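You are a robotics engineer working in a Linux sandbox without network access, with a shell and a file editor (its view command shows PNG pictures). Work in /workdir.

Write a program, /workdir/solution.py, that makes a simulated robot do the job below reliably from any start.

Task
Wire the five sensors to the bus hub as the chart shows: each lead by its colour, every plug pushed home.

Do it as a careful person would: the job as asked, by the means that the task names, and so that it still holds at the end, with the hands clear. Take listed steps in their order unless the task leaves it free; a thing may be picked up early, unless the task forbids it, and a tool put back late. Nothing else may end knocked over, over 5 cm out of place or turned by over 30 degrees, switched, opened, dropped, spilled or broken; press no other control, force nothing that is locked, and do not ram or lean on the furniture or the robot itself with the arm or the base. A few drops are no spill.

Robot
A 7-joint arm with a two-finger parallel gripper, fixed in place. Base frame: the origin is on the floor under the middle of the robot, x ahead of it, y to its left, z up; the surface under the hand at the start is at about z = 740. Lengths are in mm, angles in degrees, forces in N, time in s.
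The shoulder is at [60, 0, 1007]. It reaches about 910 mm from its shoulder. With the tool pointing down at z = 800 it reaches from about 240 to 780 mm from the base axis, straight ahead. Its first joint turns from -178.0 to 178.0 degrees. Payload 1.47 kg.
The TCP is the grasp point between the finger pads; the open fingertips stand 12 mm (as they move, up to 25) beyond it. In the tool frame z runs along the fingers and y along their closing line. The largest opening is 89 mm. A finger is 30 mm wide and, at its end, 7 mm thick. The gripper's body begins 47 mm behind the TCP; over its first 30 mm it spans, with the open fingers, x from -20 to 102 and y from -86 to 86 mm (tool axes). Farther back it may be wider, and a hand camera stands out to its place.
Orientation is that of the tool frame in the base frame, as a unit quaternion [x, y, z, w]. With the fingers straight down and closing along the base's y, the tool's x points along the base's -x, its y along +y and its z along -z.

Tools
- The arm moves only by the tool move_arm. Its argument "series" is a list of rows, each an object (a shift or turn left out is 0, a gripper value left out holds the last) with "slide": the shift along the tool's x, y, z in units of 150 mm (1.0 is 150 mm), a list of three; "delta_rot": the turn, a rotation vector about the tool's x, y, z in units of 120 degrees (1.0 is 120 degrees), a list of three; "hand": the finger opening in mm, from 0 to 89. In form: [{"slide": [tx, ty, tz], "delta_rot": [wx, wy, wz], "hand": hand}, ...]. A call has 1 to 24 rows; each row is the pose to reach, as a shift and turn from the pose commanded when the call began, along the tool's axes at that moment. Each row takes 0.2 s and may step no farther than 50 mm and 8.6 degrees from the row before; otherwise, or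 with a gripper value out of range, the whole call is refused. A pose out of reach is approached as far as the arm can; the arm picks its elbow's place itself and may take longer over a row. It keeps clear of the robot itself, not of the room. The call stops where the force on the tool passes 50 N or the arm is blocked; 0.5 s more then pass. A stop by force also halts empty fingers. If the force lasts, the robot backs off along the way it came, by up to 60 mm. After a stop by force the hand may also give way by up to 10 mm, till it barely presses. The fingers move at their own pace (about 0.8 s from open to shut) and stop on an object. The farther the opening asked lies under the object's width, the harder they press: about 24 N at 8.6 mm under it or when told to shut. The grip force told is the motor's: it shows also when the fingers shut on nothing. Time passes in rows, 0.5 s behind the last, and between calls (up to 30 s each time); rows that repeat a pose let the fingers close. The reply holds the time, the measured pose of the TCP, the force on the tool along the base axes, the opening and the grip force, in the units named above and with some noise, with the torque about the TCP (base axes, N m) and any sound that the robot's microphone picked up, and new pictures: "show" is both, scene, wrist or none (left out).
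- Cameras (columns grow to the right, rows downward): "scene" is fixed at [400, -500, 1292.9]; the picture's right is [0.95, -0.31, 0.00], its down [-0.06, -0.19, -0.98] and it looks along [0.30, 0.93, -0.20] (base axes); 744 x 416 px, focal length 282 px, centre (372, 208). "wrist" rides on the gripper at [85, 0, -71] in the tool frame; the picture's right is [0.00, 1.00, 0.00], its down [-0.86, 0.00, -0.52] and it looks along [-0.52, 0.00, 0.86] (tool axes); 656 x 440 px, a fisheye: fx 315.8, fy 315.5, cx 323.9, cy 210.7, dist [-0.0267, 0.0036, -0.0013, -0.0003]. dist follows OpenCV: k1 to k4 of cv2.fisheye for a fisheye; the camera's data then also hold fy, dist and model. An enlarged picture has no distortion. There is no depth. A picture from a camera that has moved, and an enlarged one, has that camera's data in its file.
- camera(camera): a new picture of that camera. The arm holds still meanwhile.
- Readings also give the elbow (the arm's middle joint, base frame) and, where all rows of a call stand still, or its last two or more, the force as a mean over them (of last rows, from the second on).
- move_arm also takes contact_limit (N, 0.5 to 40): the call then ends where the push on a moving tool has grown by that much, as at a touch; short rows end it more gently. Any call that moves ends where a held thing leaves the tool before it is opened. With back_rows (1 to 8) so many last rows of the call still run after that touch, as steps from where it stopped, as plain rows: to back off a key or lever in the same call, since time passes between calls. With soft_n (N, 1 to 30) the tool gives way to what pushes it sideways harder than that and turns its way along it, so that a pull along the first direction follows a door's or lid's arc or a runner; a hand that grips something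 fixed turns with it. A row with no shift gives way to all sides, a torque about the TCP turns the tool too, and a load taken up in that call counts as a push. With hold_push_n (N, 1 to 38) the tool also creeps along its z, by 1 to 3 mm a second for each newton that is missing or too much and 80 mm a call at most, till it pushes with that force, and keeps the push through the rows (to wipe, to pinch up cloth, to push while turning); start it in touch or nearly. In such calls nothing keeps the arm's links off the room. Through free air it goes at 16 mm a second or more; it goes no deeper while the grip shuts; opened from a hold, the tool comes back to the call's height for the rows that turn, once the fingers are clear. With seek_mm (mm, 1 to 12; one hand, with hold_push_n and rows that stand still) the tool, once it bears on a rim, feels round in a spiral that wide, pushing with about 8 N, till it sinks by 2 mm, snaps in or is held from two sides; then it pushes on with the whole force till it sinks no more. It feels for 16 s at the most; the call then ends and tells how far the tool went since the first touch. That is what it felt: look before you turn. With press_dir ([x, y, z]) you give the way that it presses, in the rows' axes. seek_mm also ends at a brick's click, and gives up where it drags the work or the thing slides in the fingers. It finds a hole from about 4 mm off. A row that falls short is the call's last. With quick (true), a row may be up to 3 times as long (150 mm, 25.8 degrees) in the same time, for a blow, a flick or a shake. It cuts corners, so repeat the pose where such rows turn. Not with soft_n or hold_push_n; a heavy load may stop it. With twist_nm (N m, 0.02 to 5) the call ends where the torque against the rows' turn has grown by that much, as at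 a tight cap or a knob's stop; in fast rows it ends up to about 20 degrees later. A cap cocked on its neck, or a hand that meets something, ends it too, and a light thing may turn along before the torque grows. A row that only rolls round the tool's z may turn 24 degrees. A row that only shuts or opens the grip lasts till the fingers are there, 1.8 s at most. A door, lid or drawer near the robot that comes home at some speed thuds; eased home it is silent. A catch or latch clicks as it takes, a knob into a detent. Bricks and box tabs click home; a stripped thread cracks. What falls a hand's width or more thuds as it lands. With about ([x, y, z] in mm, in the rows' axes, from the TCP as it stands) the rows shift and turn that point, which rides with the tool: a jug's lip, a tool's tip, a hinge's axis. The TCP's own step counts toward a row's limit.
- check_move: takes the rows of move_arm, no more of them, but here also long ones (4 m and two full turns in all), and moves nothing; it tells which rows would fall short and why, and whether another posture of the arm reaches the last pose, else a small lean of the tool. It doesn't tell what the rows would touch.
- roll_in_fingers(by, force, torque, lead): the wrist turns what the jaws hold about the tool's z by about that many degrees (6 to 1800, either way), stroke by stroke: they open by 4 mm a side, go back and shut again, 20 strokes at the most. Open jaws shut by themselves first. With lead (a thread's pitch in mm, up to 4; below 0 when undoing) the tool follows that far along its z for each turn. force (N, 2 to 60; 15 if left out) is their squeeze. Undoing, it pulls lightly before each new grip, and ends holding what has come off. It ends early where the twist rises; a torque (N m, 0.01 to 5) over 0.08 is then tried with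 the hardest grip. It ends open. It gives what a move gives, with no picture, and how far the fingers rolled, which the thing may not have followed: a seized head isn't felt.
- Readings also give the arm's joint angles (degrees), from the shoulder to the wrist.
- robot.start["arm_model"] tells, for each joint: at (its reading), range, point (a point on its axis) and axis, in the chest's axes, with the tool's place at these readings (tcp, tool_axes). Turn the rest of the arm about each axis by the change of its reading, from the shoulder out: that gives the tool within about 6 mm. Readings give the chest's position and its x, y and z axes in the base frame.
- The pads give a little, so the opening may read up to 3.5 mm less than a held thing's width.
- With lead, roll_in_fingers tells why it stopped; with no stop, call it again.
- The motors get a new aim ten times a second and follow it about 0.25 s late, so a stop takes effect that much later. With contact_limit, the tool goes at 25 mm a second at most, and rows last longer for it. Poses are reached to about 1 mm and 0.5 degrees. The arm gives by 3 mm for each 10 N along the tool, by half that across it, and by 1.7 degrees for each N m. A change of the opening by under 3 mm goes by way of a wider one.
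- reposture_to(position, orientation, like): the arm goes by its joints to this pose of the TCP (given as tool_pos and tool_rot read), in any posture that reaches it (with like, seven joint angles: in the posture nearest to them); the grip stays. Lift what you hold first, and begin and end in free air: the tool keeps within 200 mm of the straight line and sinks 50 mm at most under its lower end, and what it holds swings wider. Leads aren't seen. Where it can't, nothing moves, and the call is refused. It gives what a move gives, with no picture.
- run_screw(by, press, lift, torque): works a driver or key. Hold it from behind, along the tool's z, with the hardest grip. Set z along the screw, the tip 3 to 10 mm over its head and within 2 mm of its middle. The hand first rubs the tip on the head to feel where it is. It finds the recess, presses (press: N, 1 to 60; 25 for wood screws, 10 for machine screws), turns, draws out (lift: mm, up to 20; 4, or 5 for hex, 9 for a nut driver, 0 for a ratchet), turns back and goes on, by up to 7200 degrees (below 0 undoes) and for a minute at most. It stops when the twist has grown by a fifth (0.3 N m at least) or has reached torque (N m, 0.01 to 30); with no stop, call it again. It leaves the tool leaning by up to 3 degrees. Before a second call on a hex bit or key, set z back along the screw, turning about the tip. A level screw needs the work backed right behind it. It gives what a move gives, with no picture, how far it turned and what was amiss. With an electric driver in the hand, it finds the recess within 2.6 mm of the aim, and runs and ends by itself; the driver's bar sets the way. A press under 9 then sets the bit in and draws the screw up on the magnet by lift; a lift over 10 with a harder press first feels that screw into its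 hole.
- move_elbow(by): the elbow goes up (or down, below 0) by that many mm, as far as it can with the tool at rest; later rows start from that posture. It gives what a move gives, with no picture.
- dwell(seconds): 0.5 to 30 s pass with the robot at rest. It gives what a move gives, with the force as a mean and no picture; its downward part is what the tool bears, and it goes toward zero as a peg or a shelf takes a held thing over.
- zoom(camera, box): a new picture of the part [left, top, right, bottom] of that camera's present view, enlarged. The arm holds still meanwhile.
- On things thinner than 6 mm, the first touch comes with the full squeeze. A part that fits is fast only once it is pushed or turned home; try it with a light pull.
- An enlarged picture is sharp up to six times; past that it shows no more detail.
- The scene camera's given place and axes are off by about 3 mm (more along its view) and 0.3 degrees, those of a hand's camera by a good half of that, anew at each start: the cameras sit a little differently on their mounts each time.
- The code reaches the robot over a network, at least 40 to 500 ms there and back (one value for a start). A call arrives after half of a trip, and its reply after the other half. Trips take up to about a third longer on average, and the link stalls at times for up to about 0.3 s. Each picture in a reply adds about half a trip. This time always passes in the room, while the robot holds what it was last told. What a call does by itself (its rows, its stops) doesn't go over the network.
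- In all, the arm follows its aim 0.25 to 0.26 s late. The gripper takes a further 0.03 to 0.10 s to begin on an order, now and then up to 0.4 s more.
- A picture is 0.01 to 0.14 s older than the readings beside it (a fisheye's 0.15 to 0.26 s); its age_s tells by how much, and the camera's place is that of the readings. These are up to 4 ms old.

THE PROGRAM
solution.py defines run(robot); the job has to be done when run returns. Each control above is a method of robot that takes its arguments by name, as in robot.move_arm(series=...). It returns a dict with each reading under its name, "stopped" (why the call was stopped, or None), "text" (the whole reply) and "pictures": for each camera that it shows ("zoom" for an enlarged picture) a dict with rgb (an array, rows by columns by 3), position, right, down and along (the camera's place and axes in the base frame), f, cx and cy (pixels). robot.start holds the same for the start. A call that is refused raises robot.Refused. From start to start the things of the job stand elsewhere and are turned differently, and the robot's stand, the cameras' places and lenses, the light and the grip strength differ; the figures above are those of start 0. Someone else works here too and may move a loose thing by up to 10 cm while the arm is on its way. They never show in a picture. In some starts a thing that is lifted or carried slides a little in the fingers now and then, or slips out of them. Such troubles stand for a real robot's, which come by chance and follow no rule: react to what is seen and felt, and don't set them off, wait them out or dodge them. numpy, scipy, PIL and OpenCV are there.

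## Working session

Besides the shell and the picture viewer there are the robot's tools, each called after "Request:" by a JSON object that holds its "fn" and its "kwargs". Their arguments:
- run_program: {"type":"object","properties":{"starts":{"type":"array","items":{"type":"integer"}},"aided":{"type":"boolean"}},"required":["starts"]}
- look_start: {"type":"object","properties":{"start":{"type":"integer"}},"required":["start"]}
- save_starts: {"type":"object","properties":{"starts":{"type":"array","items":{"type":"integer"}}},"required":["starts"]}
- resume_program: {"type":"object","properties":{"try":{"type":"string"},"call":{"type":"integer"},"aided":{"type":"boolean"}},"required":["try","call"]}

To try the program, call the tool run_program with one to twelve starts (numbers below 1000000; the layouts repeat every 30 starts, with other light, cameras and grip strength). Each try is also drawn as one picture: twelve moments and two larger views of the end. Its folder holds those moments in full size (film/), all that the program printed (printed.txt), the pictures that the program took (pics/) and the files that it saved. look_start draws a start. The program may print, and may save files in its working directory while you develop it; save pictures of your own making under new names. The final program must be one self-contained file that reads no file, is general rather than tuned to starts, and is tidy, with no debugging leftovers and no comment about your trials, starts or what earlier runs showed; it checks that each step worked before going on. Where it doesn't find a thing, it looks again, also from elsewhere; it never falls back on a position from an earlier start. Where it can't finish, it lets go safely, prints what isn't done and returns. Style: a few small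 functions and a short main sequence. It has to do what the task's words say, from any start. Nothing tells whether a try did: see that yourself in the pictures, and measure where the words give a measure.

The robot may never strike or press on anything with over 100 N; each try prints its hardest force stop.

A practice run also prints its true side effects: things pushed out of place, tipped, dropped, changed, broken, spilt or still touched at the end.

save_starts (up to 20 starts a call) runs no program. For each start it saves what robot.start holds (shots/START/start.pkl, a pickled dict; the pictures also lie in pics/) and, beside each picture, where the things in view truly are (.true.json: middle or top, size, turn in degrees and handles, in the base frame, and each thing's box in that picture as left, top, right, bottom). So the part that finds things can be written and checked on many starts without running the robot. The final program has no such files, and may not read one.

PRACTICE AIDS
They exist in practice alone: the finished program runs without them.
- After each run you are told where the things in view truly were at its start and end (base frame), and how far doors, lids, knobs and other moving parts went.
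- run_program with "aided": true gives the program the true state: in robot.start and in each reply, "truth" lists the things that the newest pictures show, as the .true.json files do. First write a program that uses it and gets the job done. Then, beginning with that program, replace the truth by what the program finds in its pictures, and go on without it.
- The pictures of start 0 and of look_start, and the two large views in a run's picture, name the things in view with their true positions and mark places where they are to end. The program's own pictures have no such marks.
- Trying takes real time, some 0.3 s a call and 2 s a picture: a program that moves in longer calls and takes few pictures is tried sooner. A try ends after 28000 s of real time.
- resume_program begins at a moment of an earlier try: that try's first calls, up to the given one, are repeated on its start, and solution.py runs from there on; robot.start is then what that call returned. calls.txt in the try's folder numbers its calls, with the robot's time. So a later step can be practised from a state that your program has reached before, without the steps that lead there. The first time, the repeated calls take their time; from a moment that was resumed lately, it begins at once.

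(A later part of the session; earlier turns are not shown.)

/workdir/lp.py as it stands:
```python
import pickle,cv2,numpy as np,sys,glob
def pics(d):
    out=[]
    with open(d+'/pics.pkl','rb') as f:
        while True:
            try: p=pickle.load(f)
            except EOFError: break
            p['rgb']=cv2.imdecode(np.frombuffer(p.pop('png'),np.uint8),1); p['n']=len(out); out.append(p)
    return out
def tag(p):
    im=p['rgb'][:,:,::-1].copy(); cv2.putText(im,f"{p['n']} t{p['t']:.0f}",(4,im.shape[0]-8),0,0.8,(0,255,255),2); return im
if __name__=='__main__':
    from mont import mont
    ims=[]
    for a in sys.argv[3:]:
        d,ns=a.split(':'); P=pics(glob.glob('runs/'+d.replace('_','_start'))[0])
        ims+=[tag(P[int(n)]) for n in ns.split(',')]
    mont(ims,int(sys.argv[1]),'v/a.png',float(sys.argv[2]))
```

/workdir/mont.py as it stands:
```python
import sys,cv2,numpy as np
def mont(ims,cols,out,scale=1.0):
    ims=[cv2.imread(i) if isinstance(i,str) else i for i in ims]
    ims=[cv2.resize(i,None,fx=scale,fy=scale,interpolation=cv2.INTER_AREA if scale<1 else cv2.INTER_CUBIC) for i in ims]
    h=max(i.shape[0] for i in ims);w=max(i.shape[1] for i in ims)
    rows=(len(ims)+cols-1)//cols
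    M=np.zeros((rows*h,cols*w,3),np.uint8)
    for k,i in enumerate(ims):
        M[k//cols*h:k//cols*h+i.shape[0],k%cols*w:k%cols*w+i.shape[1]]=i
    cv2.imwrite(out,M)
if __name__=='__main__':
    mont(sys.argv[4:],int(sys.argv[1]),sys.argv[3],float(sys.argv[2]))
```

```bash
cd /workdir && ls && cat mk.sh && wc -l src/* && cat src/10_head.py src/00_dbg.py src/20_arm.py
```

```text
base.py
cam.py
col.npy
ex1.py
ex2.py
ex3.py
ex4.py
ex5.py
ex6.py
ex7.py
kin.py
lay.pkl
lay.py
lg.py
lg.sh
lib.py
lp.py
mk.sh
mont.py
ortho.py
pics
runs
shots
solution.py
src
start0
t_cal.py
t_chart.py
t_col.py
t_fit.py
t_lay.py
t_plan.py
t_rail.py
t_see.py
v
vm.py
#!/bin/sh
cat src/10_head.py src/00_dbg.py src/[2-8]*.py "$@" > solution.py
   26 src/00_dbg.py
   98 src/10_head.py
   82 src/20_arm.py
  130 src/30_rail.py
  123 src/40_see.py
   67 src/60_plan.py
   98 src/70_hand.py
  624 total
"""Wire the five sensors to the bus hub as the chart behind the rail shows."""
from collections import namedtuple

import cv2
import numpy as np
from scipy import ndimage
from scipy.optimize import least_squares
from scipy.spatial.transform import Rotation as Rot

UP = np.array([0.0, 0.0, 1.0])
SHOULDER = np.array([60.0, 0.0, 1007.0])
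NOMINAL_BENCH = 740.0

# The rail: each port's place along it from port 3, and the heights over the bench (mm).
PORTS = dict(zip("AB12345CDE", (-220, -150, -70, -35, 0, 35, 70, 150, 220, 290)))
PORT_HEIGHT, LABEL_HEIGHT, LABEL_BACK = 32.0, 55.9, 17.2

# A plug: a square body with a pin. Its place is the middle of the body's front face.
BODY_WIDTH, BODY_LENGTH, PIN_LENGTH = 12.0, 28.0, 14.0
HUES = {"red": 27, "yellow": 85, "green": 177, "blue": 241}
COLOURS = (*HUES, "black")

# The chart draws the rail to scale; the middle of the row of wires under its boxes, by the rail.
CHART_WIRES, CHART_LEAN, CHART_SCALE = (35, -161, 202), 28, 0.68

# The fingers, nearly shut: how far they stand beyond the TCP, and half their width.
FINGER_REACH, FINGER_HALF = 24.5, 15.0


def ahead(heading):
    return np.array([np.cos(np.radians(heading)), np.sin(np.radians(heading)), 0.0])


def rightward(heading):
    return ahead(heading - 90)


def heading_of(vector):
    return np.degrees(np.arctan2(vector[1], vector[0]))


def wrap(angle):
    return (angle + 180) % 360 - 180


def tool_axes(heading, pitch=0.0):
    """Fingers down with the camera facing along heading; pitch leans the fingertips forward."""
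    down = np.column_stack([-ahead(heading), -rightward(heading), -UP])
    return Rot.from_rotvec(rightward(heading) * pitch, degrees=True).as_matrix() @ down


# ---------------------------------------------------------------- camera geometry

def camera_axes(cam):
    return np.array([cam["right"], cam["down"], cam["along"]], float)


def remounted(cam, error):
    """The picture with its camera shifted (mm) and turned (degrees) in the camera's own axes."""
    axes = camera_axes(cam)
    right, down, along = Rot.from_rotvec(error[3:], degrees=True).as_matrix() @ axes
    return dict(cam, position=cam["position"] + error[:3] @ axes, right=right, down=down, along=along)


def project(cam, points):
    x, y, z = np.moveaxis((np.asarray(points, float) - cam["position"]) @ camera_axes(cam).T, -1, 0)
    if cam.get("model") == "fisheye":
        radius = np.hypot(x, y) + 1e-9
        angle = np.arctan2(radius, z)
        scale = angle * np.polyval([*cam["dist"][::-1], 1], angle ** 2) / radius
    else:
        scale = 1 / np.maximum(z, 1e-3)
    return np.stack([cam["cx"] + cam["f"] * x * scale, cam["cy"] + cam.get("fy", cam["f"]) * y * scale], -1)


def grid(origin, across, up, xs, ys):
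    return origin + xs[None, :, None] * across + ys[:, None, None] * up


def sample(cam, image, points):
    """The image's values at a grid of points in the room."""
    uv = project(cam, points).astype(np.float32)
    return cv2.remap(image, uv[..., 0], uv[..., 1], cv2.INTER_LINEAR, borderMode=cv2.BORDER_REPLICATE)


def unhidden(cam, points):
    """Whether points show in a whole hand picture, clear of its rim and of the open gripper."""
    u, v = np.moveaxis(project(cam, points) - [cam["cx"], cam["cy"]], -1, 0)
    return (v > 4 - cam["cy"]) & (np.hypot(u, v) < 305) & ((v < 22) | (v < 110) & (abs(u) > 175))


def log_grey(cam):
    return np.log(cam["rgb"].mean(2).astype(np.float32) + 25)


def blur(image, sigma):
    return cv2.GaussianBlur(np.asarray(image, np.float32), (0, 0), sigma)

import pickle, time
_LOG = open('log.txt', 'w'); _PICS = []; _T = [0.0]
def dbg(*a):
    print(f'{_T[0]:.0f}', *[np.round(x, 2).tolist() if isinstance(x, (np.ndarray, float, np.floating)) else x for x in a], file=_LOG, flush=True)
def dbg_reply(arm):
    r = arm.reply; _T[0] = r['t']
    ex = [l for l in r['text'].split('\n') if l.split(':')[0] not in ('t', 'tool_pos', 'tool_rot', 'ft_force', 'ft_torque', 'opening', 'grasp_force', 'joint angles', 'elbow', 'chest position', 'chest axes', 'mean force') and not l.startswith('joints')]
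    print('      .', r['t'], r['tool_pos'], 'F', np.round(arm.force, 1).tolist(), 'o', r['opening'], 'q', np.round(r['joint angles']).astype(int).tolist(), [e[:110] for e in ex] or '', file=_LOG, flush=True)
def dbg_pic(arm, cam):
    n = len(_PICS); _PICS.append(0)
    arm.truth = getattr(arm.robot, 'truth', None)
    d = {k: v for k, v in cam.items() if k != 'rgb'}
    d.update(png=cv2.imencode('.png', cam['rgb'])[1].tobytes(), pos=arm.pos, axes=arm.axes, opening=arm.opening, truth=arm.truth, t=_T[0], rail=getattr(arm, 'dbg_rail', None))
    with open('pics.pkl', 'ab') as f: pickle.dump(d, f)
    dbg('pic', n, cam.get('model', 'zoom'))
    cam['n'] = n
    return cam
class Spy:
    def __init__(s, r): s._r = r; s.start = r.start; s.Refused = r.Refused; s.truth = r.start.get('truth'); s.calls = 0
    def __getattr__(s, n):
        def f(**k):
            s.calls += 1
            o = getattr(s._r, n)(**k)
            if 'truth' in o: s.truth = o['truth']
            return o
        return f

# ---------------------------------------------------------------- the arm

class Arm:
    """Moves the tool to poses in the base frame and takes pictures with the hand's camera."""

    def __init__(self, robot):
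        self.robot = robot
        self.mount_error = np.zeros(6)
        self.heard = ""
        self.note(robot.start)

    def note(self, reply):
        self.reply = reply
        self.pos = np.array(reply["tool_pos"], float)
        self.axes = Rot.from_quat(reply["tool_rot"]).as_matrix()
        self.force = np.array(reply.get("mean force", reply["ft_force"]), float)
        self.opening = reply["opening"]
        self.heard += " ".join(line for line in reply["text"].splitlines() if line.startswith("heard"))
        dbg_reply(self)  #DBG

    def rows(self, poses, step=45.0, turn=8.0):
        """Rows that lead from the present pose through the poses along straight lines."""
        rows, pos, axes = [], self.pos, self.axes
        for next_pos, next_axes in poses:
            spin = Rot.from_matrix(axes.T @ next_axes).as_rotvec()
            count = int(max(np.linalg.norm(next_pos - pos) / step, np.degrees(np.linalg.norm(spin)) / turn)) + 1
            for part in np.arange(1, count + 1) / count:
                slide = self.axes.T @ (pos + part * (next_pos - pos) - self.pos)
                rot = Rot.from_matrix(self.axes.T @ axes) * Rot.from_rotvec(part * spin)
                rows.append({"slide": (slide / 150).tolist(), "delta_rot": (rot.as_rotvec(degrees=True) / 120).tolist()})
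            pos, axes = next_pos, next_axes
        return rows

    def go(self, pos, axes=None, hand=None, step=45.0, rest=1, **options):
        """One straight move; true unless it was stopped."""
        axes = self.axes if axes is None else axes
        for _ in range(6):
            rows = self.rows([(pos, axes)], step)
            series = (rows + rows[-1:] * rest)[:24]
            if hand is not None:
                series = [dict(row, hand=hand) for row in series]
            self.note(self.robot.move_arm(series=series, **options))
            if self.reply["stopped"] or len(rows) + rest <= 24:
                break
        return not self.reply["stopped"]

    def settle(self, pos, axes, within=0.5):
        """Correct the pose until the readings agree with it."""
        for _ in range(4):
            turn = np.degrees(Rot.from_matrix(self.axes.T @ axes).magnitude())
            if np.linalg.norm(pos - self.pos) < within and turn < within:
                break
            self.go(pos, axes)

    def grip(self, opening):
        self.note(self.robot.move_arm(series=[{"hand": opening}] * 2))

    def look(self):
        self.note(self.robot.dwell(seconds=0.5))
        return dbg_pic(self, remounted(self.robot.camera(camera="wrist")["pictures"]["wrist"], self.mount_error))

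    def zoom(self, box):
        picture = self.robot.zoom(camera="wrist", box=[int(edge) for edge in box])["pictures"]["zoom"]
        return dbg_pic(self, remounted(picture, self.mount_error))

    def travel(self, pos, axes):
        """Take the empty hand through free air to a pose, by the joints and with the elbow up."""
        bearing = heading_of(pos - SHOULDER)
        like = [bearing, 20, 0, 100, 0, 65, wrap(bearing - heading_of(axes[:, 1]) + 270)]
        try:
            self.note(self.robot.reposture_to(position=pos.tolist(), like=like,
                                              orientation=Rot.from_matrix(axes).as_quat().tolist()))
        except self.robot.Refused as why:
            dbg('refused', why)  #DBG
            return False
        return not self.reply["stopped"]


def stretch(pos, axes):
    """How far the wrist is from the shoulder."""
    return np.linalg.norm(pos - 247 * axes[:, 2] - SHOULDER)
```

```bash
cd /workdir && cat src/30_rail.py src/40_see.py
```

```text
# ---------------------------------------------------------------- the rail

class Rail:
    """The rail's pose: port 3's mouth, and the heading in which plugs go in."""

    def __init__(self, origin, heading):
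        self.origin, self.heading = np.array(origin, float), heading
        self.inward, self.along = ahead(heading), rightward(heading)
        self.bench = self.origin[2] - PORT_HEIGHT

    def at(self, along, out, height):
        """The point so far along the rail, out from its face and over the bench."""
        return self.origin + along * self.along - out * self.inward + (height - PORT_HEIGHT) * UP

    def local(self, point):
        offset = point - self.origin
        return np.array([offset @ self.along, -offset @ self.inward, offset[2] + PORT_HEIGHT])

    def port(self, name):
        return self.at(PORTS[name], 0, PORT_HEIGHT)

    def label(self, name):
        return self.at(PORTS[name], -LABEL_BACK, LABEL_HEIGHT)


def spot_rail(cam):
    """The best match for the row of white labels on top of the rail, and its score."""
    res = 2.5
    along, back = np.meshgrid(np.arange(-240, 310, res), np.arange(-15, 16, res))
    pattern = np.where(abs(along) < 92, 0.2, 0.35)
    for name, place in PORTS.items():
        if name.isalpha():
            pattern[abs(along - place) < 23] = 0.5
        pattern[(abs(along - place) < 11) & (abs(back) < 11)] = 0.85
    pattern = blur(pattern, 1) - blur(pattern, 5)
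    grey, found = log_grey(cam), []
    xs, ys = np.arange(-650, 650, res), np.arange(350, 850, res)
    facing = heading_of(cam["position"] + 150 * ahead(heading_of(cam["along"])))
    for heading in np.arange(facing - 60, facing + 60, 2.0):
        points = grid((NOMINAL_BENCH + LABEL_HEIGHT) * UP, rightward(heading), ahead(heading), xs, ys)
        top = sample(cam, grey, points)
        top = blur(top, 1) - blur(top, 5)
        energy = cv2.matchTemplate(top * top, np.ones_like(pattern), cv2.TM_CCORR) + 0.002 * pattern.size
        match = cv2.matchTemplate(top, pattern, cv2.TM_CCORR) / np.sqrt(energy) / np.linalg.norm(pattern)
        _, score, _, (x, y) = cv2.minMaxLoc(match)
        mouth = points[y + 6, x + 96] - LABEL_BACK * ahead(heading) + (PORT_HEIGHT - LABEL_HEIGHT) * UP
        found.append((score, Rail(mouth, heading)))
    return max(found, key=lambda item: item[0])


def mark_offset(cam, grey, centre, across, up, is_ring, search):
    """Where a port's ring or its top label truly lies near centre, or None."""
    res = 0.4
    half = 27 if is_ring else 35
    x, y = np.meshgrid(*[np.arange(-half, half + 1) * res] * 2)
    size = np.hypot(x, y) if is_ring else np.maximum(abs(x), abs(y))
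    shape = (size < 7.5) - 0.7 * (size < 2.4) if is_ring else (size < 11) - 0.3 * (size < 7)
    reach = int(search / res)
    span = np.arange(-half - reach, half + reach + 1) * res
    match = cv2.matchTemplate(sample(cam, grey, grid(centre, across, up, span, span)), blur(shape, 1.5),
                              cv2.TM_CCOEFF_NORMED)
    _, score, _, (i, j) = cv2.minMaxLoc(match)
    if score < 0.65 or min(i, j) == 0 or max(i, j) == 2 * reach:
        return None
    dx, dy = (0.5 * (a - c) / (a - 2 * b + c - 1e-9) for a, b, c in (match[j, i - 1:i + 2], match[j - 1:j + 2, i]))
    return centre + res * ((i + dx - reach) * across + (j + dy - reach) * up)


def fit_rail(views, rail):
    """Fit the rail's pose and the camera's mounting error to the marks; also gives how many agree."""
    state = np.r_[rail.origin, rail.heading, np.zeros(6)]
    agree = 0
    for search, kinds in ((14, [Rail.label]), (4, [Rail.label, Rail.port]), (2, [Rail.label, Rail.port])):
        seen = []
        for index, view in enumerate(views):
            cam, grey = remounted(view, state[4:]), log_grey(view)
            for kind in kinds:
                up = UP if kind is Rail.port else rail.inward
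                for name in PORTS:
                    if unhidden(cam, kind(rail, name)):
                        point = mark_offset(cam, grey, kind(rail, name), rail.along, up, kind is Rail.port, search)
                        if point is not None:
                            seen.append((index, kind, name, project(cam, point)))
        if len(seen) < 12:
            return rail, state[4:], 0

        def misfit(x):
            cams, guess = [remounted(view, x[4:]) for view in views], Rail(x[:3], x[3])
            pixels = [project(cams[index], kind(guess, name)) - uv for index, kind, name, uv in seen]
            return np.r_[np.ravel(pixels) / 0.3, x[4:] / [1.5, 1.5, 2.5, 0.17, 0.17, 0.17]]

        fit = least_squares(misfit, state, loss="soft_l1")
        state, rail = fit.x, Rail(fit.x[:3], fit.x[3])
        agree = np.sum(np.hypot(*fit.fun[:-6].reshape(-1, 2).T) < 4)
    dbg('rail', np.round(state, 2).tolist(), agree, len(seen), 'rms', (0.3 * np.sqrt((fit.fun[:-6] ** 2).mean())).round(2))  #DBG
    return rail, state[4:], agree


def view_from(arm, rail, along, out, height, turn=0.0, pitch=0.0):
    """A picture from a pose by the rail, turned a little where the last joint would be at its end."""
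    pos = rail.at(along, out, height)
    twist = wrap(rail.heading + turn - heading_of(pos - SHOULDER))
    arm.travel(pos, tool_axes(rail.heading + turn + np.copysign(max(0, 10 - abs(twist)), twist), pitch))
    return arm.look()


def find_rail(arm):
    """Look round for the rail, then measure it, and the camera's mounting, from close by."""
    bearing = heading_of(arm.pos - SHOULDER)
    for turn in (None, 0, -35, 35, -70, 70, -105, 105):
        if turn is not None:
            arm.travel(460 * ahead(bearing + turn) + (NOMINAL_BENCH + 310) * UP, tool_axes(bearing + turn - 15))
        score, rail = spot_rail(arm.look())
        dbg('spot', turn, score, rail.origin, rail.heading)  #DBG
        if score < 0.48:
            continue
        views = [view_from(arm, rail, 35, 115, 270)]
        score, rail = spot_rail(views[0])
        dbg('spot again', score, rail.origin, rail.heading)  #DBG
        if score < 0.48:
            continue
        for pose in ((-90, 60, 135, 20, 15), (30, 110, 150, -10, 30), (170, 50, 135, -35, 10),
                     (140, 30, 150, 180, -5), (-60, 30, 150, 180, -5)):
            views.append(view_from(arm, rail, *pose))
        rail, error, agree = fit_rail(views, rail)
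        if agree >= 30:
            arm.mount_error = error
            return rail
    return None

# ---------------------------------------------------------------- colours, the chart and the plugs

Plug = namedtuple("Plug", "score middle heading")


def colour_maps(cam, distance):
    """How strongly each pixel shows each colour (0 to 1), against the pale ground about so far away."""
    image = np.log(blur(cam["rgb"], 0.6) + 12)
    span = int(20 * cam["f"] / distance) * 2 + 1
    ground = cv2.morphologyEx(blur(image, 1), cv2.MORPH_CLOSE, np.ones((span, span)))
    red, green, blue = np.moveaxis(image - ground, -1, 0)
    chroma = (red - green) + 1j * ((red + green) / 2 - blue)
    maps = {}
    for colour, hue in HUES.items():
        turned = chroma * np.exp(-1j * np.radians(hue))
        maps[colour] = turned.real - 1.2 * abs(turned.imag) - 0.05
    maps["black"] = -(red + green + blue) / 3 - 0.2 - 3 * np.maximum(np.max(list(maps.values()), 0) - 0.08, 0)
    return {colour: np.clip(shown / 0.55, 0, 1).astype(np.float32) for colour, shown in maps.items()}


def read_chart(cam, rail):
    """Each colour's two ports, left one first, by the wires under the chart's boxes; None if unclear."""
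    up = UP * np.cos(np.radians(CHART_LEAN)) + rail.inward * np.sin(np.radians(CHART_LEAN))
    row = rail.at(*CHART_WIRES)
    if not unhidden(cam, row + np.outer([-190, 190], rail.along)).all():
        return None
    maps = colour_maps(cam, np.linalg.norm(row - cam["position"]))
    places = CHART_SCALE * (np.array(list(PORTS.values())) - CHART_WIRES[0])
    wires = np.array([[sample(cam, maps[colour], grid(row, rail.along, up, places + shift, np.arange(-5, 6.0))).mean(0)
                       for colour in COLOURS] for shift in np.arange(-10, 10.5, 0.5)])
    wires = wires[wires.sum((1, 2)).argmax()]
    dbg('wires', np.sort(wires, 0)[-2:])  #DBG
    wiring = {colour: [port for port, shown in zip(PORTS, wires.T) if shown.argmax() == index and shown.max() > 0.3]
              for index, colour in enumerate(COLOURS)}
    return wiring if all(sorted(map(str.isdigit, ports)) == [False, True] for ports in wiring.values()) else None


def plug_outline(x, y, smear):
    """A plug's picture about its body's middle (x to its right, y to its pin), seen with its top shifted by smear."""
    inside = np.maximum(abs(x) - np.interp(y, (-26, -14), (2, 4)), y)
    for part in (-1, -0.5, 0, 0.5, 1):
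        body = np.maximum(abs(x - part * smear[0]) - BODY_WIDTH / 2, abs(y - part * smear[1]) - BODY_LENGTH / 2)
        inside = np.minimum(inside, body)
    return np.clip(0.5 - inside / 1.5, 0, 1).astype(np.float32)


def match_plug(cam, shown, middle, headings, reach, res, front=32):
    """The best fit of a plug's outline to a colour map, within reach of middle."""
    xs, ys = np.arange(-14, 14.1, res), np.arange(-42, front + 0.1, res)
    steps = np.arange(-reach, reach + 0.1, res)
    sight = middle - cam["position"]
    best = Plug(0.0, middle, headings[0])
    for heading in headings:
        across, forward = rightward(heading), ahead(heading)
        outline = plug_outline(*np.meshgrid(xs, ys), np.array([across, forward]) @ sight / sight[2] * BODY_WIDTH / 2)
        points = grid(middle, across, forward, xs[0] - reach + res * np.arange(len(xs) + len(steps) - 1),
                      ys[0] - reach + res * np.arange(len(ys) + len(steps) - 1))
        patch = sample(cam, shown, points)
        _, score, _, (i, j) = cv2.minMaxLoc(cv2.matchTemplate(patch, outline, cv2.TM_CCOEFF_NORMED))
        if score > best.score and np.average(patch[j:j + len(ys), i:i + len(xs)], weights=outline) > 0.25:
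            best = Plug(score, middle + steps[i] * across + steps[j] * forward, heading)
    return best


def paint_out(cam, shown, middle, heading, size):
    """Clear a box in the room, of this length, width and height, from a colour map."""
    corners = (np.array(list(np.ndindex(2, 2, 2))) - 0.5) * size @ [ahead(heading), rightward(heading), UP]
    cv2.fillConvexPoly(shown, cv2.convexHull(project(cam, middle + corners).round().astype(np.int32)), 0)


def trace_cable(cam, shown, plug, steps):
    """Points along a plug's cable in steps of 8 mm, with the plug-ward heading and the colour's strength at each."""
    point, heading, trace = plug.middle - 26 * ahead(plug.heading) - 2 * UP, plug.heading, []
    for _ in range(steps):
        turns = np.arange(-21, 22, 3)
        rays = point - np.array([ahead(heading + turn) for turn in turns])[:, None] * np.arange(4, 17, 2)[:, None]
        strength = sample(cam, shown, rays).mean(1)
        best = np.argmax(strength - abs(turns) / 150)
        point, heading = rays[best, 2], heading + 0.7 * turns[best]
        trace.append((point, heading, strength[best]))
    return trace


def loose_plugs(cam, shown, rail, region, res):
    """The plugs of one colour map that lie on the bench in a region (left, right, near, far)."""
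    shown, found = shown.copy(), []
    for along in range(-250, 330, 20):
        paint_out(cam, shown, rail.at(along, -45, 28), rail.heading, (92, 22, 58))
        paint_out(cam, shown, rail.at(along, 0, 2), rail.heading, (18, 22, 4))
    points = grid(rail.at(0, 0, BODY_WIDTH / 2), rail.along, -rail.inward,
                  np.arange(*region[:2], 2.0), np.arange(*region[2:], 2.0))
    open_view = unhidden(cam, points)
    for _ in range(8):
        bulk = blur(sample(cam, shown, points) * open_view, 2.2)
        if bulk.max() < 0.25:
            break
        peak = points[np.unravel_index(bulk.argmax(), bulk.shape)]
        plug = match_plug(cam, shown, peak, np.arange(0, 360, 12), 9, 1.5)
        plug = match_plug(cam, shown, plug.middle, plug.heading + np.arange(-9, 9.1, 1.5), 3, res)
        tail = np.mean([strength for *_, strength in trace_cable(cam, shown, plug, 6)])
        if plug.score - max(0.25 - tail, 0) * 1.5 > 0.66:
            found.append(plug)
            paint_out(cam, shown, plug.middle, plug.heading, (BODY_LENGTH, BODY_WIDTH, BODY_WIDTH - 2))
        else:
            open_view &= np.linalg.norm(points - peak, axis=-1) > 14
    return found


def plug_at_port(cam, shown, rail, port):
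    """How far the plug in a port stands out from home, by its body's rear end; None if there is none."""
    plug = match_plug(cam, shown, rail.at(PORTS[port], BODY_LENGTH / 2 + 5, PORT_HEIGHT), [rail.heading], 9, 0.5, front=-2)
    along, out, _ = rail.local(plug.middle)
    dbg('port', port, plug.score, along - PORTS[port], out - BODY_LENGTH / 2)  #DBG
    return out - BODY_LENGTH / 2 if plug.score > 0.7 and abs(along - PORTS[port]) < 3 else None


def distinct(plugs):
    kept = []
    for plug in sorted(plugs, key=lambda plug: -plug.score):
        if all(np.linalg.norm(plug.middle - other.middle) > 10 for other in kept):
            kept.append(plug)
    return kept
```

```bash
cd /workdir && cat src/60_plan.py src/70_hand.py ex6.py lib.py
```

```text
# ---------------------------------------------------------------- the order of the moves
# Places on the bench are complex numbers here: along the rail + 1j * out from its face.

LEAD_LENGTH = 480.0
RESTS = np.array([along + 1j * out for along in (-265, -185, -110, -50, 0, 50, 110, 185, 255) for out in (35, 90)])


def arc_gaps(points, ends, laid):
    """How far points lie outside each lead's U (below 0: inside), and when its nearer leg was laid."""
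    left, right = ends[:, None, :, 0], ends[:, None, :, 1]
    half = abs(right - left) / 2
    local = (points[..., None] - (left + right) / 2) * np.exp(-1j * np.angle(right - left))
    leg = (LEAD_LENGTH - np.pi * half) / 2
    gap = np.hypot(local.real, np.maximum(local.imag - leg, 0)) - half
    gap = np.where(local.imag < -PIN_LENGTH, np.hypot(gap, local.imag + PIN_LENGTH), gap)
    return gap, np.where(local.real < 0, laid[:, None, :, 0], laid[:, None, :, 1])


def lifting_cost(ends, laid, lead, end, goals):
    """The cost of taking a plug to goals: for cables in the fingers' way, and for hooking round a later lead."""
    others = np.arange(ends.shape[1]) != lead
    gap, since = arc_gaps(ends[:, lead, end, None] + 18j, ends[:, others], laid[:, others])
    above = since > laid[:, lead, end, None, None]
    crowded = np.clip((30 - abs(gap)) / 12, 0, 1) * np.where(since > 0, 6, 0.5)
    beyond = np.maximum(arc_gaps(goals + 18j, ends[:, others], laid[:, others])[0], 0)
    return (crowded + (above & (gap < 0)) * beyond / 40).sum(-1)


def landing_cost(ends, laid, lead, end, goals):
    """The cost of a plug's coming to goals: for stretching or crossing its lead, and for lying on others."""
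    others = np.arange(ends.shape[1]) != lead
    span = (goals - ends[:, lead, 1 - end, None]) * (2 * end - 1)
    cost = (np.maximum(abs(span) - 280, 0) / 60) ** 3 + 20 * (span.real < 25)
    for back in (0j, 25j, 50j):
        gap, _ = arc_gaps(goals + back, ends[:, others], laid[:, others])
        cost = cost + (goals.imag > 0) * (2 * np.clip((32 - abs(gap)) / 12, 0, 1).sum(-1) + 0.7)
    return cost


def plan_moves(ends, laid, ports, width=100):
    """Beam search for the cheapest list of (lead, end, goal) that brings every plug to its port."""
    plugs = list(np.ndindex(ports.shape))
    ends, laid, spent, moves = ends[None], laid[None], np.zeros(1), [[]]
    while (ends[0] != ports).any():
        options = []
        for lead, end in plugs:
            goals = np.tile(np.r_[ports[lead, end], RESTS], (len(ends), 1))
            cost = spent[:, None] + lifting_cost(ends, laid, lead, end, goals) + landing_cost(ends, laid, lead, end, goals)
            for state in np.flatnonzero(ends[:, lead, end] != ports[lead, end]):
                for goal in [0, *1 + np.argsort(cost[state, 1:])[:8]]:
                    options.append((cost[state, goal], state, lead, end, goals[state, goal]))
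        options += [(spent[state], state, 0, 0, ports[0, 0]) for state in np.flatnonzero((ends == ports).all((1, 2)))]
        spent, state, lead, end, goal = map(np.array, zip(*options))
        ends, laid, rows = ends[state], laid[state], np.arange(len(state))
        ends[rows, lead, end], laid[rows, lead, end] = goal, laid.max() + 1
        outlook = spent.copy()
        for plug in plugs:
            port = np.full((len(ends), 1), ports[plug])
            left = 1 + lifting_cost(ends, laid, *plug, port) + np.minimum(landing_cost(ends, laid, *plug, port), 1.5)
            outlook += left[:, 0] * (ends[(slice(None), *plug)] != ports[plug])
        order = np.argsort(outlook)
        keep = order[np.sort(np.unique(ends[order].reshape(len(ends), -1), axis=0, return_index=True)[1])][:width]
        moves = [moves[state[k]] + [(lead[k], end[k], goal[k])] for k in keep]
        ends, laid, spent = ends[keep], laid[keep], spent[keep]
    dbg('plan', round(spent[0], 1), ' '.join(f"{COLOURS[l][:3]}{'LR'[e]}" + (f"({g.real:.0f},{g.imag:.0f})" if g.imag else '') for l, e, g in moves[0]))  #DBG
    return moves[0]

# ---------------------------------------------------------------- handling a plug

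AJAR = 22.0
CARRY_HEIGHT = 68.0


class Grip:
    """How the hand holds a plug: camera ahead of the pin, fingertips leaning forward by pitch."""

    def __init__(self, pitch):
        self.pitch = pitch
        sin, cos = np.sin(np.radians(pitch)), np.cos(np.radians(pitch))
        self.back = FINGER_REACH * sin + FINGER_HALF * cos + 3
        self.above = FINGER_REACH * cos + FINGER_HALF * sin + 1.5 - BODY_WIDTH / 2

    def pose(self, front, heading):
        """The tool's pose for a plug whose body's front is at front."""
        return front - self.back * ahead(heading) + self.above * UP, tool_axes(heading + 180, -self.pitch)

    def front(self, arm):
        """Where the held plug's front is."""
        return arm.pos + self.back * ahead(heading_of(arm.axes[:, 1]) + 90) - self.above * UP


def reaching_grip(*places):
    """The most upright grip with which the arm reaches all of the (front, heading) places."""
    for pitch in (5, 10, 15, 20):
        grip = Grip(pitch)
        if all(stretch(*grip.pose(front + 40 * UP, heading)) < 700 for front, heading in places):
            break
    return grip


def holds_plug(arm):
    return abs(arm.opening - BODY_WIDTH) < 1.8


def pick_up(arm, grip, front, heading):
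    pos, axes = grip.pose(front, heading)
    arm.go(pos + 45 * UP, axes, hand=AJAR)
    arm.settle(pos + 45 * UP, axes, within=1)
    if arm.go(pos + 14 * UP, axes, step=5, contact_limit=5):
        arm.go(pos, axes, step=3, contact_limit=5)
    dbg('pick err', arm.pos - pos)  #DBG
    arm.grip(0)
    miss = pos - arm.pos
    grip.back, grip.above = grip.back + miss @ ahead(heading), grip.above - miss[2]
    return holds_plug(arm) and arm.go(arm.pos + (CARRY_HEIGHT - BODY_WIDTH / 2) * UP, step=20)


def carry(arm, grip, front, heading):
    pos, axes = grip.pose(front, heading)
    if not arm.go(pos, axes, step=25):
        return False
    arm.settle(pos, axes, within=1)
    return holds_plug(arm)


def let_go(arm):
    arm.grip(AJAR)
    arm.go(arm.pos + 60 * UP, step=20)


def lay_down(arm, rail, grip, place, turn):
    heading = rail.heading + turn
    if not carry(arm, grip, rail.at(place.real, place.imag, CARRY_HEIGHT), heading):
        return False
    if arm.go(*grip.pose(rail.at(place.real, place.imag, 18), heading), step=5, contact_limit=5):
        arm.go(*grip.pose(rail.at(place.real, place.imag, 6), heading), step=3, contact_limit=4)
    return True


def plug_in(arm, rail, grip, port):
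    def pose(gap, height=PORT_HEIGHT):
        return grip.pose(rail.at(PORTS[port], gap, height), rail.heading)

    def gap():
        return rail.local(grip.front(arm))[1]

    if not carry(arm, grip, rail.at(PORTS[port], PIN_LENGTH + 16, CARRY_HEIGHT), rail.heading):
        return False
    arm.go(*pose(PIN_LENGTH + 16), step=5, contact_limit=6)
    for clear in (10, 5):
        arm.go(*pose(PIN_LENGTH + clear))
    dbg('aim err', rail.local(grip.front(arm)) - [PORTS[port], 0, PORT_HEIGHT])  #DBG
    arm.heard = ""
    arm.go(*pose(5), step=3, contact_limit=5)
    dbg('stage1', rail.local(grip.front(arm)) - [PORTS[port], 0, PORT_HEIGHT])  #DBG
    if gap() > PIN_LENGTH - 4.5:
        arm.note(arm.robot.move_arm(series=[{}] * 3, hold_push_n=18, seek_mm=5,
                                    press_dir=(arm.axes.T @ rail.inward).tolist()))
        dbg('seek', rail.local(grip.front(arm)) - [PORTS[port], 0, PORT_HEIGHT])  #DBG
    else:
        arm.go(arm.pos + 16 * rail.inward, step=3, contact_limit=16)
    arm.go(arm.pos + 0.15 * (arm.force @ rail.inward) * rail.inward)
    dbg('stage2', rail.local(grip.front(arm)) - [PORTS[port], 0, PORT_HEIGHT], arm.heard)  #DBG
    return "snap" in arm.heard

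W={'red':'B1','yellow':'2D','green':'A3','blue':'4E','black':'5C'}
def truth_plugs(arm, rail, colour):
    out=[]
    for t in arm.robot.truth:
        if t['name']==colour+' plug':
            h=t['yaw']+90; out.append((*rail.local(np.array(t['centre'])+7*ahead(h)),wrap(h-rail.heading),t['tilt']))
    return out
def run(robot):
    arm=Arm(Spy(robot)); rail=find_rail(arm); arm.dbg_rail=(rail.origin,rail.heading)
    view_from(arm,rail,35,80,290,0,55)
    arm.grip(AJAR)
    ports=np.array([[PORTS[p] for p in W[c]] for c in COLOURS],complex); laid=np.zeros((5,2)); plan=[]; expect=None
    for n in range(18):
        T={c:[] for c in COLOURS}
        for s in (-110,180):
            view_from(arm,rail,s,150,260,180,-5)
            for c in COLOURS: T[c]=sorted(set(T[c]+[p for p in truth_plugs(arm,rail,c) if all(np.hypot(p[0]-q[0],p[1]-q[1])>6 for q in T[c])]))
        dbg('TRUTH',' '.join(f"{c[:3]}({p[0]:.0f},{p[1]:.0f},{p[2]:.0f};{p[3]:.0f}/{p[4]})" for c in COLOURS for p in T[c] if p[2]<25 or abs(p[1])>2))
        ends=np.array([[p[0]+1j*p[1] for p in T[c]] for c in COLOURS])
        ends=np.where((abs(ends-ports)<6)&(np.array([[p[2] for p in T[c]] for c in COLOURS])>25),ports,ends)
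        if (ends==ports).all(): break
        if not plan or abs(ends-expect).max()>35: plan=plan_moves(ends,laid,ports)
        lead,end,goal=plan.pop(0); p=T[COLOURS[lead]][end]
        dbg('=====',COLOURS[lead],end,goal)
        front,h=rail.at(p[0],p[1],6),rail.heading+p[3]
        span=goal-ends[lead,1-end]
        turn=-np.sign(span.real)*np.interp(abs(span),(120,320),(0,25)) if goal.imag else 0
        grip=reaching_grip((front,h),(rail.at(goal.real,goal.imag,32),rail.heading+turn))
        arm.travel(*grip.pose(front-40*ahead(h)+90*UP,h)); arm.look()
        ok=pick_up(arm,grip,front,h)
        dbg('picked',ok,grip.pitch)
        if ok:
            arm.zoom([244,170,404,330])
            ok=lay_down(arm,rail,grip,goal,turn) if goal.imag else plug_in(arm,rail,grip,W[COLOURS[lead]][end])
        let_go(arm); dbg('done',ok)
        laid[lead,end]=laid.max()+1; expect=ends.copy(); expect[lead,end]=goal
        if not ok: plan=[]
    print('all seated' if (ends==ports).all() else 'NOT DONE',n)
import glob,numpy as np
def dbg(*a): 
    if VERBOSE: print(*a)
VERBOSE=False
def dbg_reply(a): pass
def dbg_pic(a,c): return c
for _f in sorted(glob.glob('/workdir/src/[1-8]*.py')): exec(compile(open(_f).read(),_f,'exec'))
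from lp import pics
```

```bash
cd /workdir && cat lp.py ortho.py vm.py lg.py t_see.py t_plan.py lay.py; ls runs; ls runs/009_start33
```

```text
import pickle,cv2,numpy as np,sys,glob
def pics(d):
    out=[]
    with open(d+'/pics.pkl','rb') as f:
        while True:
            try: p=pickle.load(f)
            except EOFError: break
            p['rgb']=cv2.imdecode(np.frombuffer(p.pop('png'),np.uint8),1); p['n']=len(out); out.append(p)
    return out
def tag(p):
    im=p['rgb'][:,:,::-1].copy(); cv2.putText(im,f"{p['n']} t{p['t']:.0f}",(4,im.shape[0]-8),0,0.8,(0,255,255),2); return im
if __name__=='__main__':
    from mont import mont
    ims=[]
    for a in sys.argv[3:]:
        d,ns=a.split(':'); P=pics(glob.glob('runs/'+d.replace('_','_start'))[0])
        ims+=[tag(P[int(n)]) for n in ns.split(',')]
    mont(ims,int(sys.argv[1]),'v/a.png',float(sys.argv[2]))
# ortho.py cols scale run:n,n  -> fused top views of survey pairs (n,n+1)
import sys
from lib import *
from mont import mont
def fuse(P,n,h=6):
    rail=Rail(*P[n]['rail']); pts=grid(rail.at(0,0,h),rail.along,-rail.inward,np.arange(-330,390.),np.arange(-10,320.))
    a,b=[sample(p,p['rgb'],pts) for p in P[n:n+2]]
    a[:,365:]=b[:,365:]
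    a=np.ascontiguousarray(a[:,:,::-1]); cv2.putText(a,str(n),(4,320),0,0.9,(0,0,255),2); return a
if __name__=='__main__':
    ims=[]
    for a in sys.argv[3:]:
        d,ns=a.split(':'); P=pics('runs/'+d.replace('_','_start'))
        if ns=='all': ns=[i for i in range(8,len(P)-1) if all(p.get('model')=='fisheye' and p['pos'][2]>980 for p in P[i:i+2])]
        else: ns=map(int,ns.split(','))
        ims+=[fuse(P,n) for n in ns]
    mont(ims,int(sys.argv[1]),'v/a.png',float(sys.argv[2]))
import sys
from lib import *
from mont import mont
ims=[]
COL=dict(red=(0,0,255),yellow=(0,255,255),green=(0,255,0),blue=(255,100,0),black=(255,255,255))
for a in sys.argv[2:]:
    d,ns=a.split(':'); P=pics('runs/'+d.replace('_','_start'))
    for n in ns.split(','):
        p=P[int(n)]; M=colour_maps(p,p['position'][2]-740)
        v=sum(M[c][...,None]*np.array(COL[c]) for c in COLOURS).clip(0,255).astype(np.uint8)
        ims.append(np.vstack([p['rgb'][:250,:,::-1],v[:250]]))
mont(ims,3,'v/a.png',float(sys.argv[1]))
import sys,re
def show(d,full=False):
    out='';last=None
    for l in open(d+'/log.txt'):
        l=l.rstrip()
        if l.startswith('      .'):
            m=re.search(r"\] (\[['\"].*)$",l)
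            e=m.group(1) if m else ''
            if e!=last and e:
                for k,t in (('pop','POP'),('left the tool','SLIP'),('out of reach','REACH'),('blocked','BLOCK'),('passed','FORCE'),('thud','THUD'),('short','SHORT')):
                    if k in e: out+=' <'+t+'>'
                if 'changed by as much' in e: out+='^'
            last=e; continue
        t,_,r=l.partition(' ')
        if r.startswith('pic '): out+=' #'+r.split()[1]; continue
        r=re.sub(r'(\.\d)\d',r'\1',r).replace(', ',',')
        if r.startswith('TRUTH') and not full: continue
        if r.startswith(('=====','TRUTH','plan')): out+=f'\n{t} {r}'
        elif full or not r.startswith(('aim','stage1','spot')): out+='; '+r
    print(d,out)
for d in sys.argv[1:]:
    if d!='-f': show('runs/'+d.replace('_','_start'),'-f' in sys.argv)
import lib,sys,time
from lib import *
E={'port':[],'survey':[],'close':[]}
for d in sorted(glob.glob(sys.argv[1])):
    P=pics(d); rail=Rail(*P[-1]['rail'])
    print(d,read_chart([p for p in P if p['rail']][0],rail))
    def truth(ps,c):
        T=[]
        for p in ps:
            for t in p['truth']:
                if t['name']==c+' plug':
                    m=np.array(t['centre'])-7*ahead(t['yaw']+90)
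                    if all(np.linalg.norm(m-q[0])>4 for q in T): T.append((m,t['yaw']+90))
        return T
    last=None;t0=time.time();cnt=0
    for n in range(8,len(P)-1):
        if not all(p.get('model')=='fisheye' and p['pos'][2]>980 for p in P[n:n+2]): continue
        key=[tuple(t['centre']) for t in P[n]['truth']]
        if key==last: continue
        last=key;cnt+=1
        maps=[colour_maps(p,330) for p in P[n:n+2]]
        for c in COLOURS:
            T=truth(P[n:n+2],c); up=[m for m,h in T if m[2]>765]; T=[t for t in T if t[0][2]<=765]
            for u in up:
                port=min(PORTS,key=lambda q:abs(PORTS[q]-rail.local(u)[0])); k=int(PORTS[port]>35)
                g=plug_at_port(P[n+k],maps[k][c],rail,port)
                if g is None: print('  port miss',n,c,port)
                else: E['port'].append((COLOURS.index(c),1,0,g-(rail.local(u)[1]-14),g,0))
            for u in up:
                for p,m in zip(P[n:n+2],maps): paint_out(p,m[c],u,rail.heading,(40,14,14))
            F=distinct([f for p,m in zip(P[n:n+2],maps) for f in loose_plugs(p,m[c],rail,(-400,460,8,320),1.0)])
            for m,h in T:
                f=min(F[:len(T)],key=lambda f:np.linalg.norm(f.middle-m)) if F else None
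                if f is None or np.linalg.norm(f.middle-m)>5 or abs(wrap(f.heading-h))>12: print('  miss',n,c,rail.local(m).round(),round(wrap(h-rail.heading)),[(round(f.score,2),rail.local(f.middle)[:2].round().tolist(),round(wrap(f.heading-rail.heading))) for f in F[:3]])
                else: E['survey'].append((COLOURS.index(c),f.score,(f.middle-m)@rightward(h),(f.middle-m)@ahead(h),wrap(f.heading-h),F[len(T)].score if len(F)>len(T) else 0))
        if n+2<len(P) and P[n+2].get('model')=='fisheye':
            p=P[n+2]; h=heading_of(p['axes'][:,1])+90; aim=p['pos']+50*ahead(h); aim[2]=rail.bench+6
            c,(m,h)=min(((c,t) for c in COLOURS for t in truth([p],c) if t[0][2]<765),key=lambda x:np.linalg.norm(x[1][0]-aim))
            l=rail.local(m); F=distinct(loose_plugs(p,colour_maps(p,190)[c],rail,(l[0]-25,l[0]+25,l[1]-25,l[1]+25),0.5))
            f=min(F,key=lambda f:np.linalg.norm(f.middle-m)) if F else None
            if f is None or np.linalg.norm(f.middle-m)>3.5 or abs(wrap(f.heading-h))>6: print('  close miss',n+2,c,l.round(),round(wrap(h-rail.heading)),[(round(f.score,2),rail.local(f.middle)[:2].round().tolist(),round(wrap(f.heading-rail.heading))) for f in F])
            else: E['close'].append((COLOURS.index(c),f.score,(f.middle-m)@rightward(h),(f.middle-m)@ahead(h),wrap(f.heading-h),0))
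    print('  time',(time.time()-t0)/max(cnt,1))
for k,e in E.items():
    e=np.array(e)
    for i,c in enumerate(COLOURS):
        x=e[e[:,0]==i]
        if len(x): print(k,c,len(x),'score',np.percentile(x[:,1],[0,10,50]).round(2),'err',x[:,2:5].mean(0).round(1),x[:,2:5].std(0).round(1),'false',x[:,5].max().round(2))
import lib,pickle,time,sys
from lib import *
lib.VERBOSE=True
lay=pickle.load(open('lay.pkl','rb'))
W={'red':'B1','yellow':'2D','green':'A3','blue':'4E','black':'5C'}
ports=np.array([[PORTS[p] for p in W[c]] for c in COLOURS],complex)
for i in range(int(sys.argv[1])):
    L=lay[i][2]; ends=np.array([[s+1j*d for s,d,h in L[c]] for c in COLOURS])
    t=time.time(); print(i,end=' '); plan_moves(ends,np.zeros((5,2)),ports,int(sys.argv[2]))
print(time.time()-t)
import json,pickle,numpy as np
for i in range(30):
    th={}
    for c in('scene','wrist'):
        for t in json.load(open(f'shots/{i}/pics/000_{c}.true.json'))['things']:
            th[(t['name'],tuple(t['centre']))]=t
    s=pickle.load(open(f'shots/{i}/start.pkl','rb'))
    print(i,s['tool_pos'],set(k[0] for k in th if 'plug' not in k[0] and 'lead' not in k[0]))
    print('   ',' '.join(f"{k[0][:3]}({k[1][0]:.0f},{k[1][1]:.0f},{k[1][2]:.0f},{t['yaw']:.0f},{t['tilt']})" for k,t in th.items() if 'plug' in k[0]))
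002_start1
004_start3
005_start3
006_start0
006_start13
006_start2
006_start24
006_start26
006_start5
006_start6
006_start8
007_start0
007_start13
007_start24
007_start3
008_start30
008_start33
008_start34
009_start30
009_start31
009_start33
009_start43
010_start33
011_start33
calls.txt
film
film.png
log.txt
pics
pics.pkl
printed.txt
solution.py
```

View /workdir/start0/pics/000_scene.png

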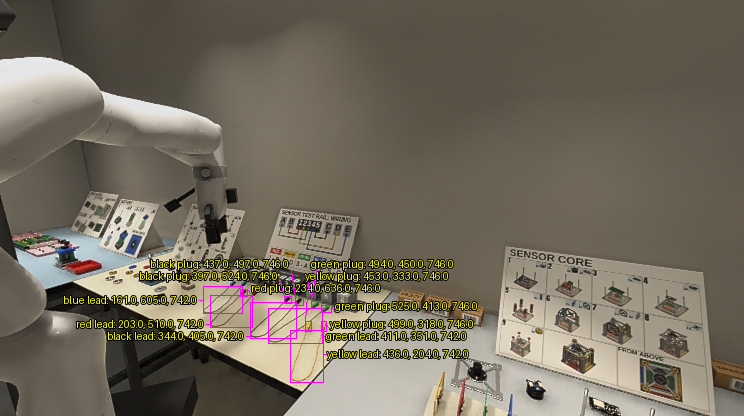

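```bash
cd /workdir && python ortho.py 3 0.75 009_30:all && python lg.py 009_30 | cut -c1-260
```

```text
runs/009_start30  #0 #1 #2 #3 #4 #5 #6; rail [370.1,596.1,771.7,45.0,-1.9,0.2,0.4,0.0,0.0,-0.0] 58 58 rms 0.1 #7 #8 #9
42 plan 7.8 redR redL greL(-110,35) greR blaR yelL yelR blaL bluR(110,35) bluL greL bluR
42 ===== red 1 (-70+0j) #10; pick err [0.4,-1.3,1.6]; picked True 5 #11; stage2 [-0.2,-2.2,0.2] heard: snap; done True #12 #13
83 ===== red 0 (-150+0j) #14; pick err [-1.0,-0.6,0.9]; picked True 5 #15^; stage2 [-0.5,-2.1,-0.1] heard: snap; done True #16 #17
122 ===== green 0 (-110+35j) #18; pick err [1.2,-1.0,0.3]; picked True 5 #19; done True #20 #21
155 ===== green 1 0j #22^; pick err [-1.0,0.2,5.4]; picked True 5 #23^; stage2 [-0.1,-2.3,0.0] heard: snap; done True #24 #25
194 ===== black 1 (150+0j) #26; pick err [-1.3,0.2,1.4]; picked True 5 #27^; stage2 [-0.1,-2.6,0.4] heard: snap; done True #28 #29
229 ===== yellow 0 (-35+0j) #30; pick err [0.1,0.3,0.7]; picked True 5 #31^; stage2 [-0.4,-1.7,-0.1] heard: snap; done True #32 #33
269 plan 3.2 blaL yelR bluR(110,35) bluL bluR greL
269 ===== black 0 (70+0j) #34; pick err [0.4,-0.8,1.2]; picked True 5 #35^; stage2 [-0.0,-1.5,0.1] heard: snap; done True #36 #37
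306 ===== yellow 1 (220+0j) #38; pick err [-1.1,-0.0,0.7]; picked True 5 #39^; stage2 [-0.1,-1.9,0.4] heard: snap; done True #40 #41
342 ===== blue 1 (110+35j) #42^; pick err [0.3,0.6,24.4]; picked False 10; done False #43 #44
361 plan 3.2 bluR(110,35) bluL bluR greL
361 ===== blue 1 (110+35j) #45; pick err [0.8,2.0,2.2]; picked True 10 #46; done True #47 #48
394 ===== blue 0 (35+0j) #49; pick err [-0.3,0.0,0.6]; picked True 10 #50^; stage2 [-0.2,-2.1,0.1] heard: snap; done True #51 #52
431 ===== blue 1 (290+0j) #53; pick err [-0.2,0.9,0.7]; picked True 5 #54^; stage2 [-0.4,-1.8,0.1] heard: snap; done True #55 #56
469 ===== green 0 (-220+0j) #57; pick err [-0.6,-1.3,-0.5]; picked True 15 #58^; seek [-0.3,-2.4,1.8]; stage2 [-0.2,-2.4,1.7] heard: snap; done True #59 #60
```

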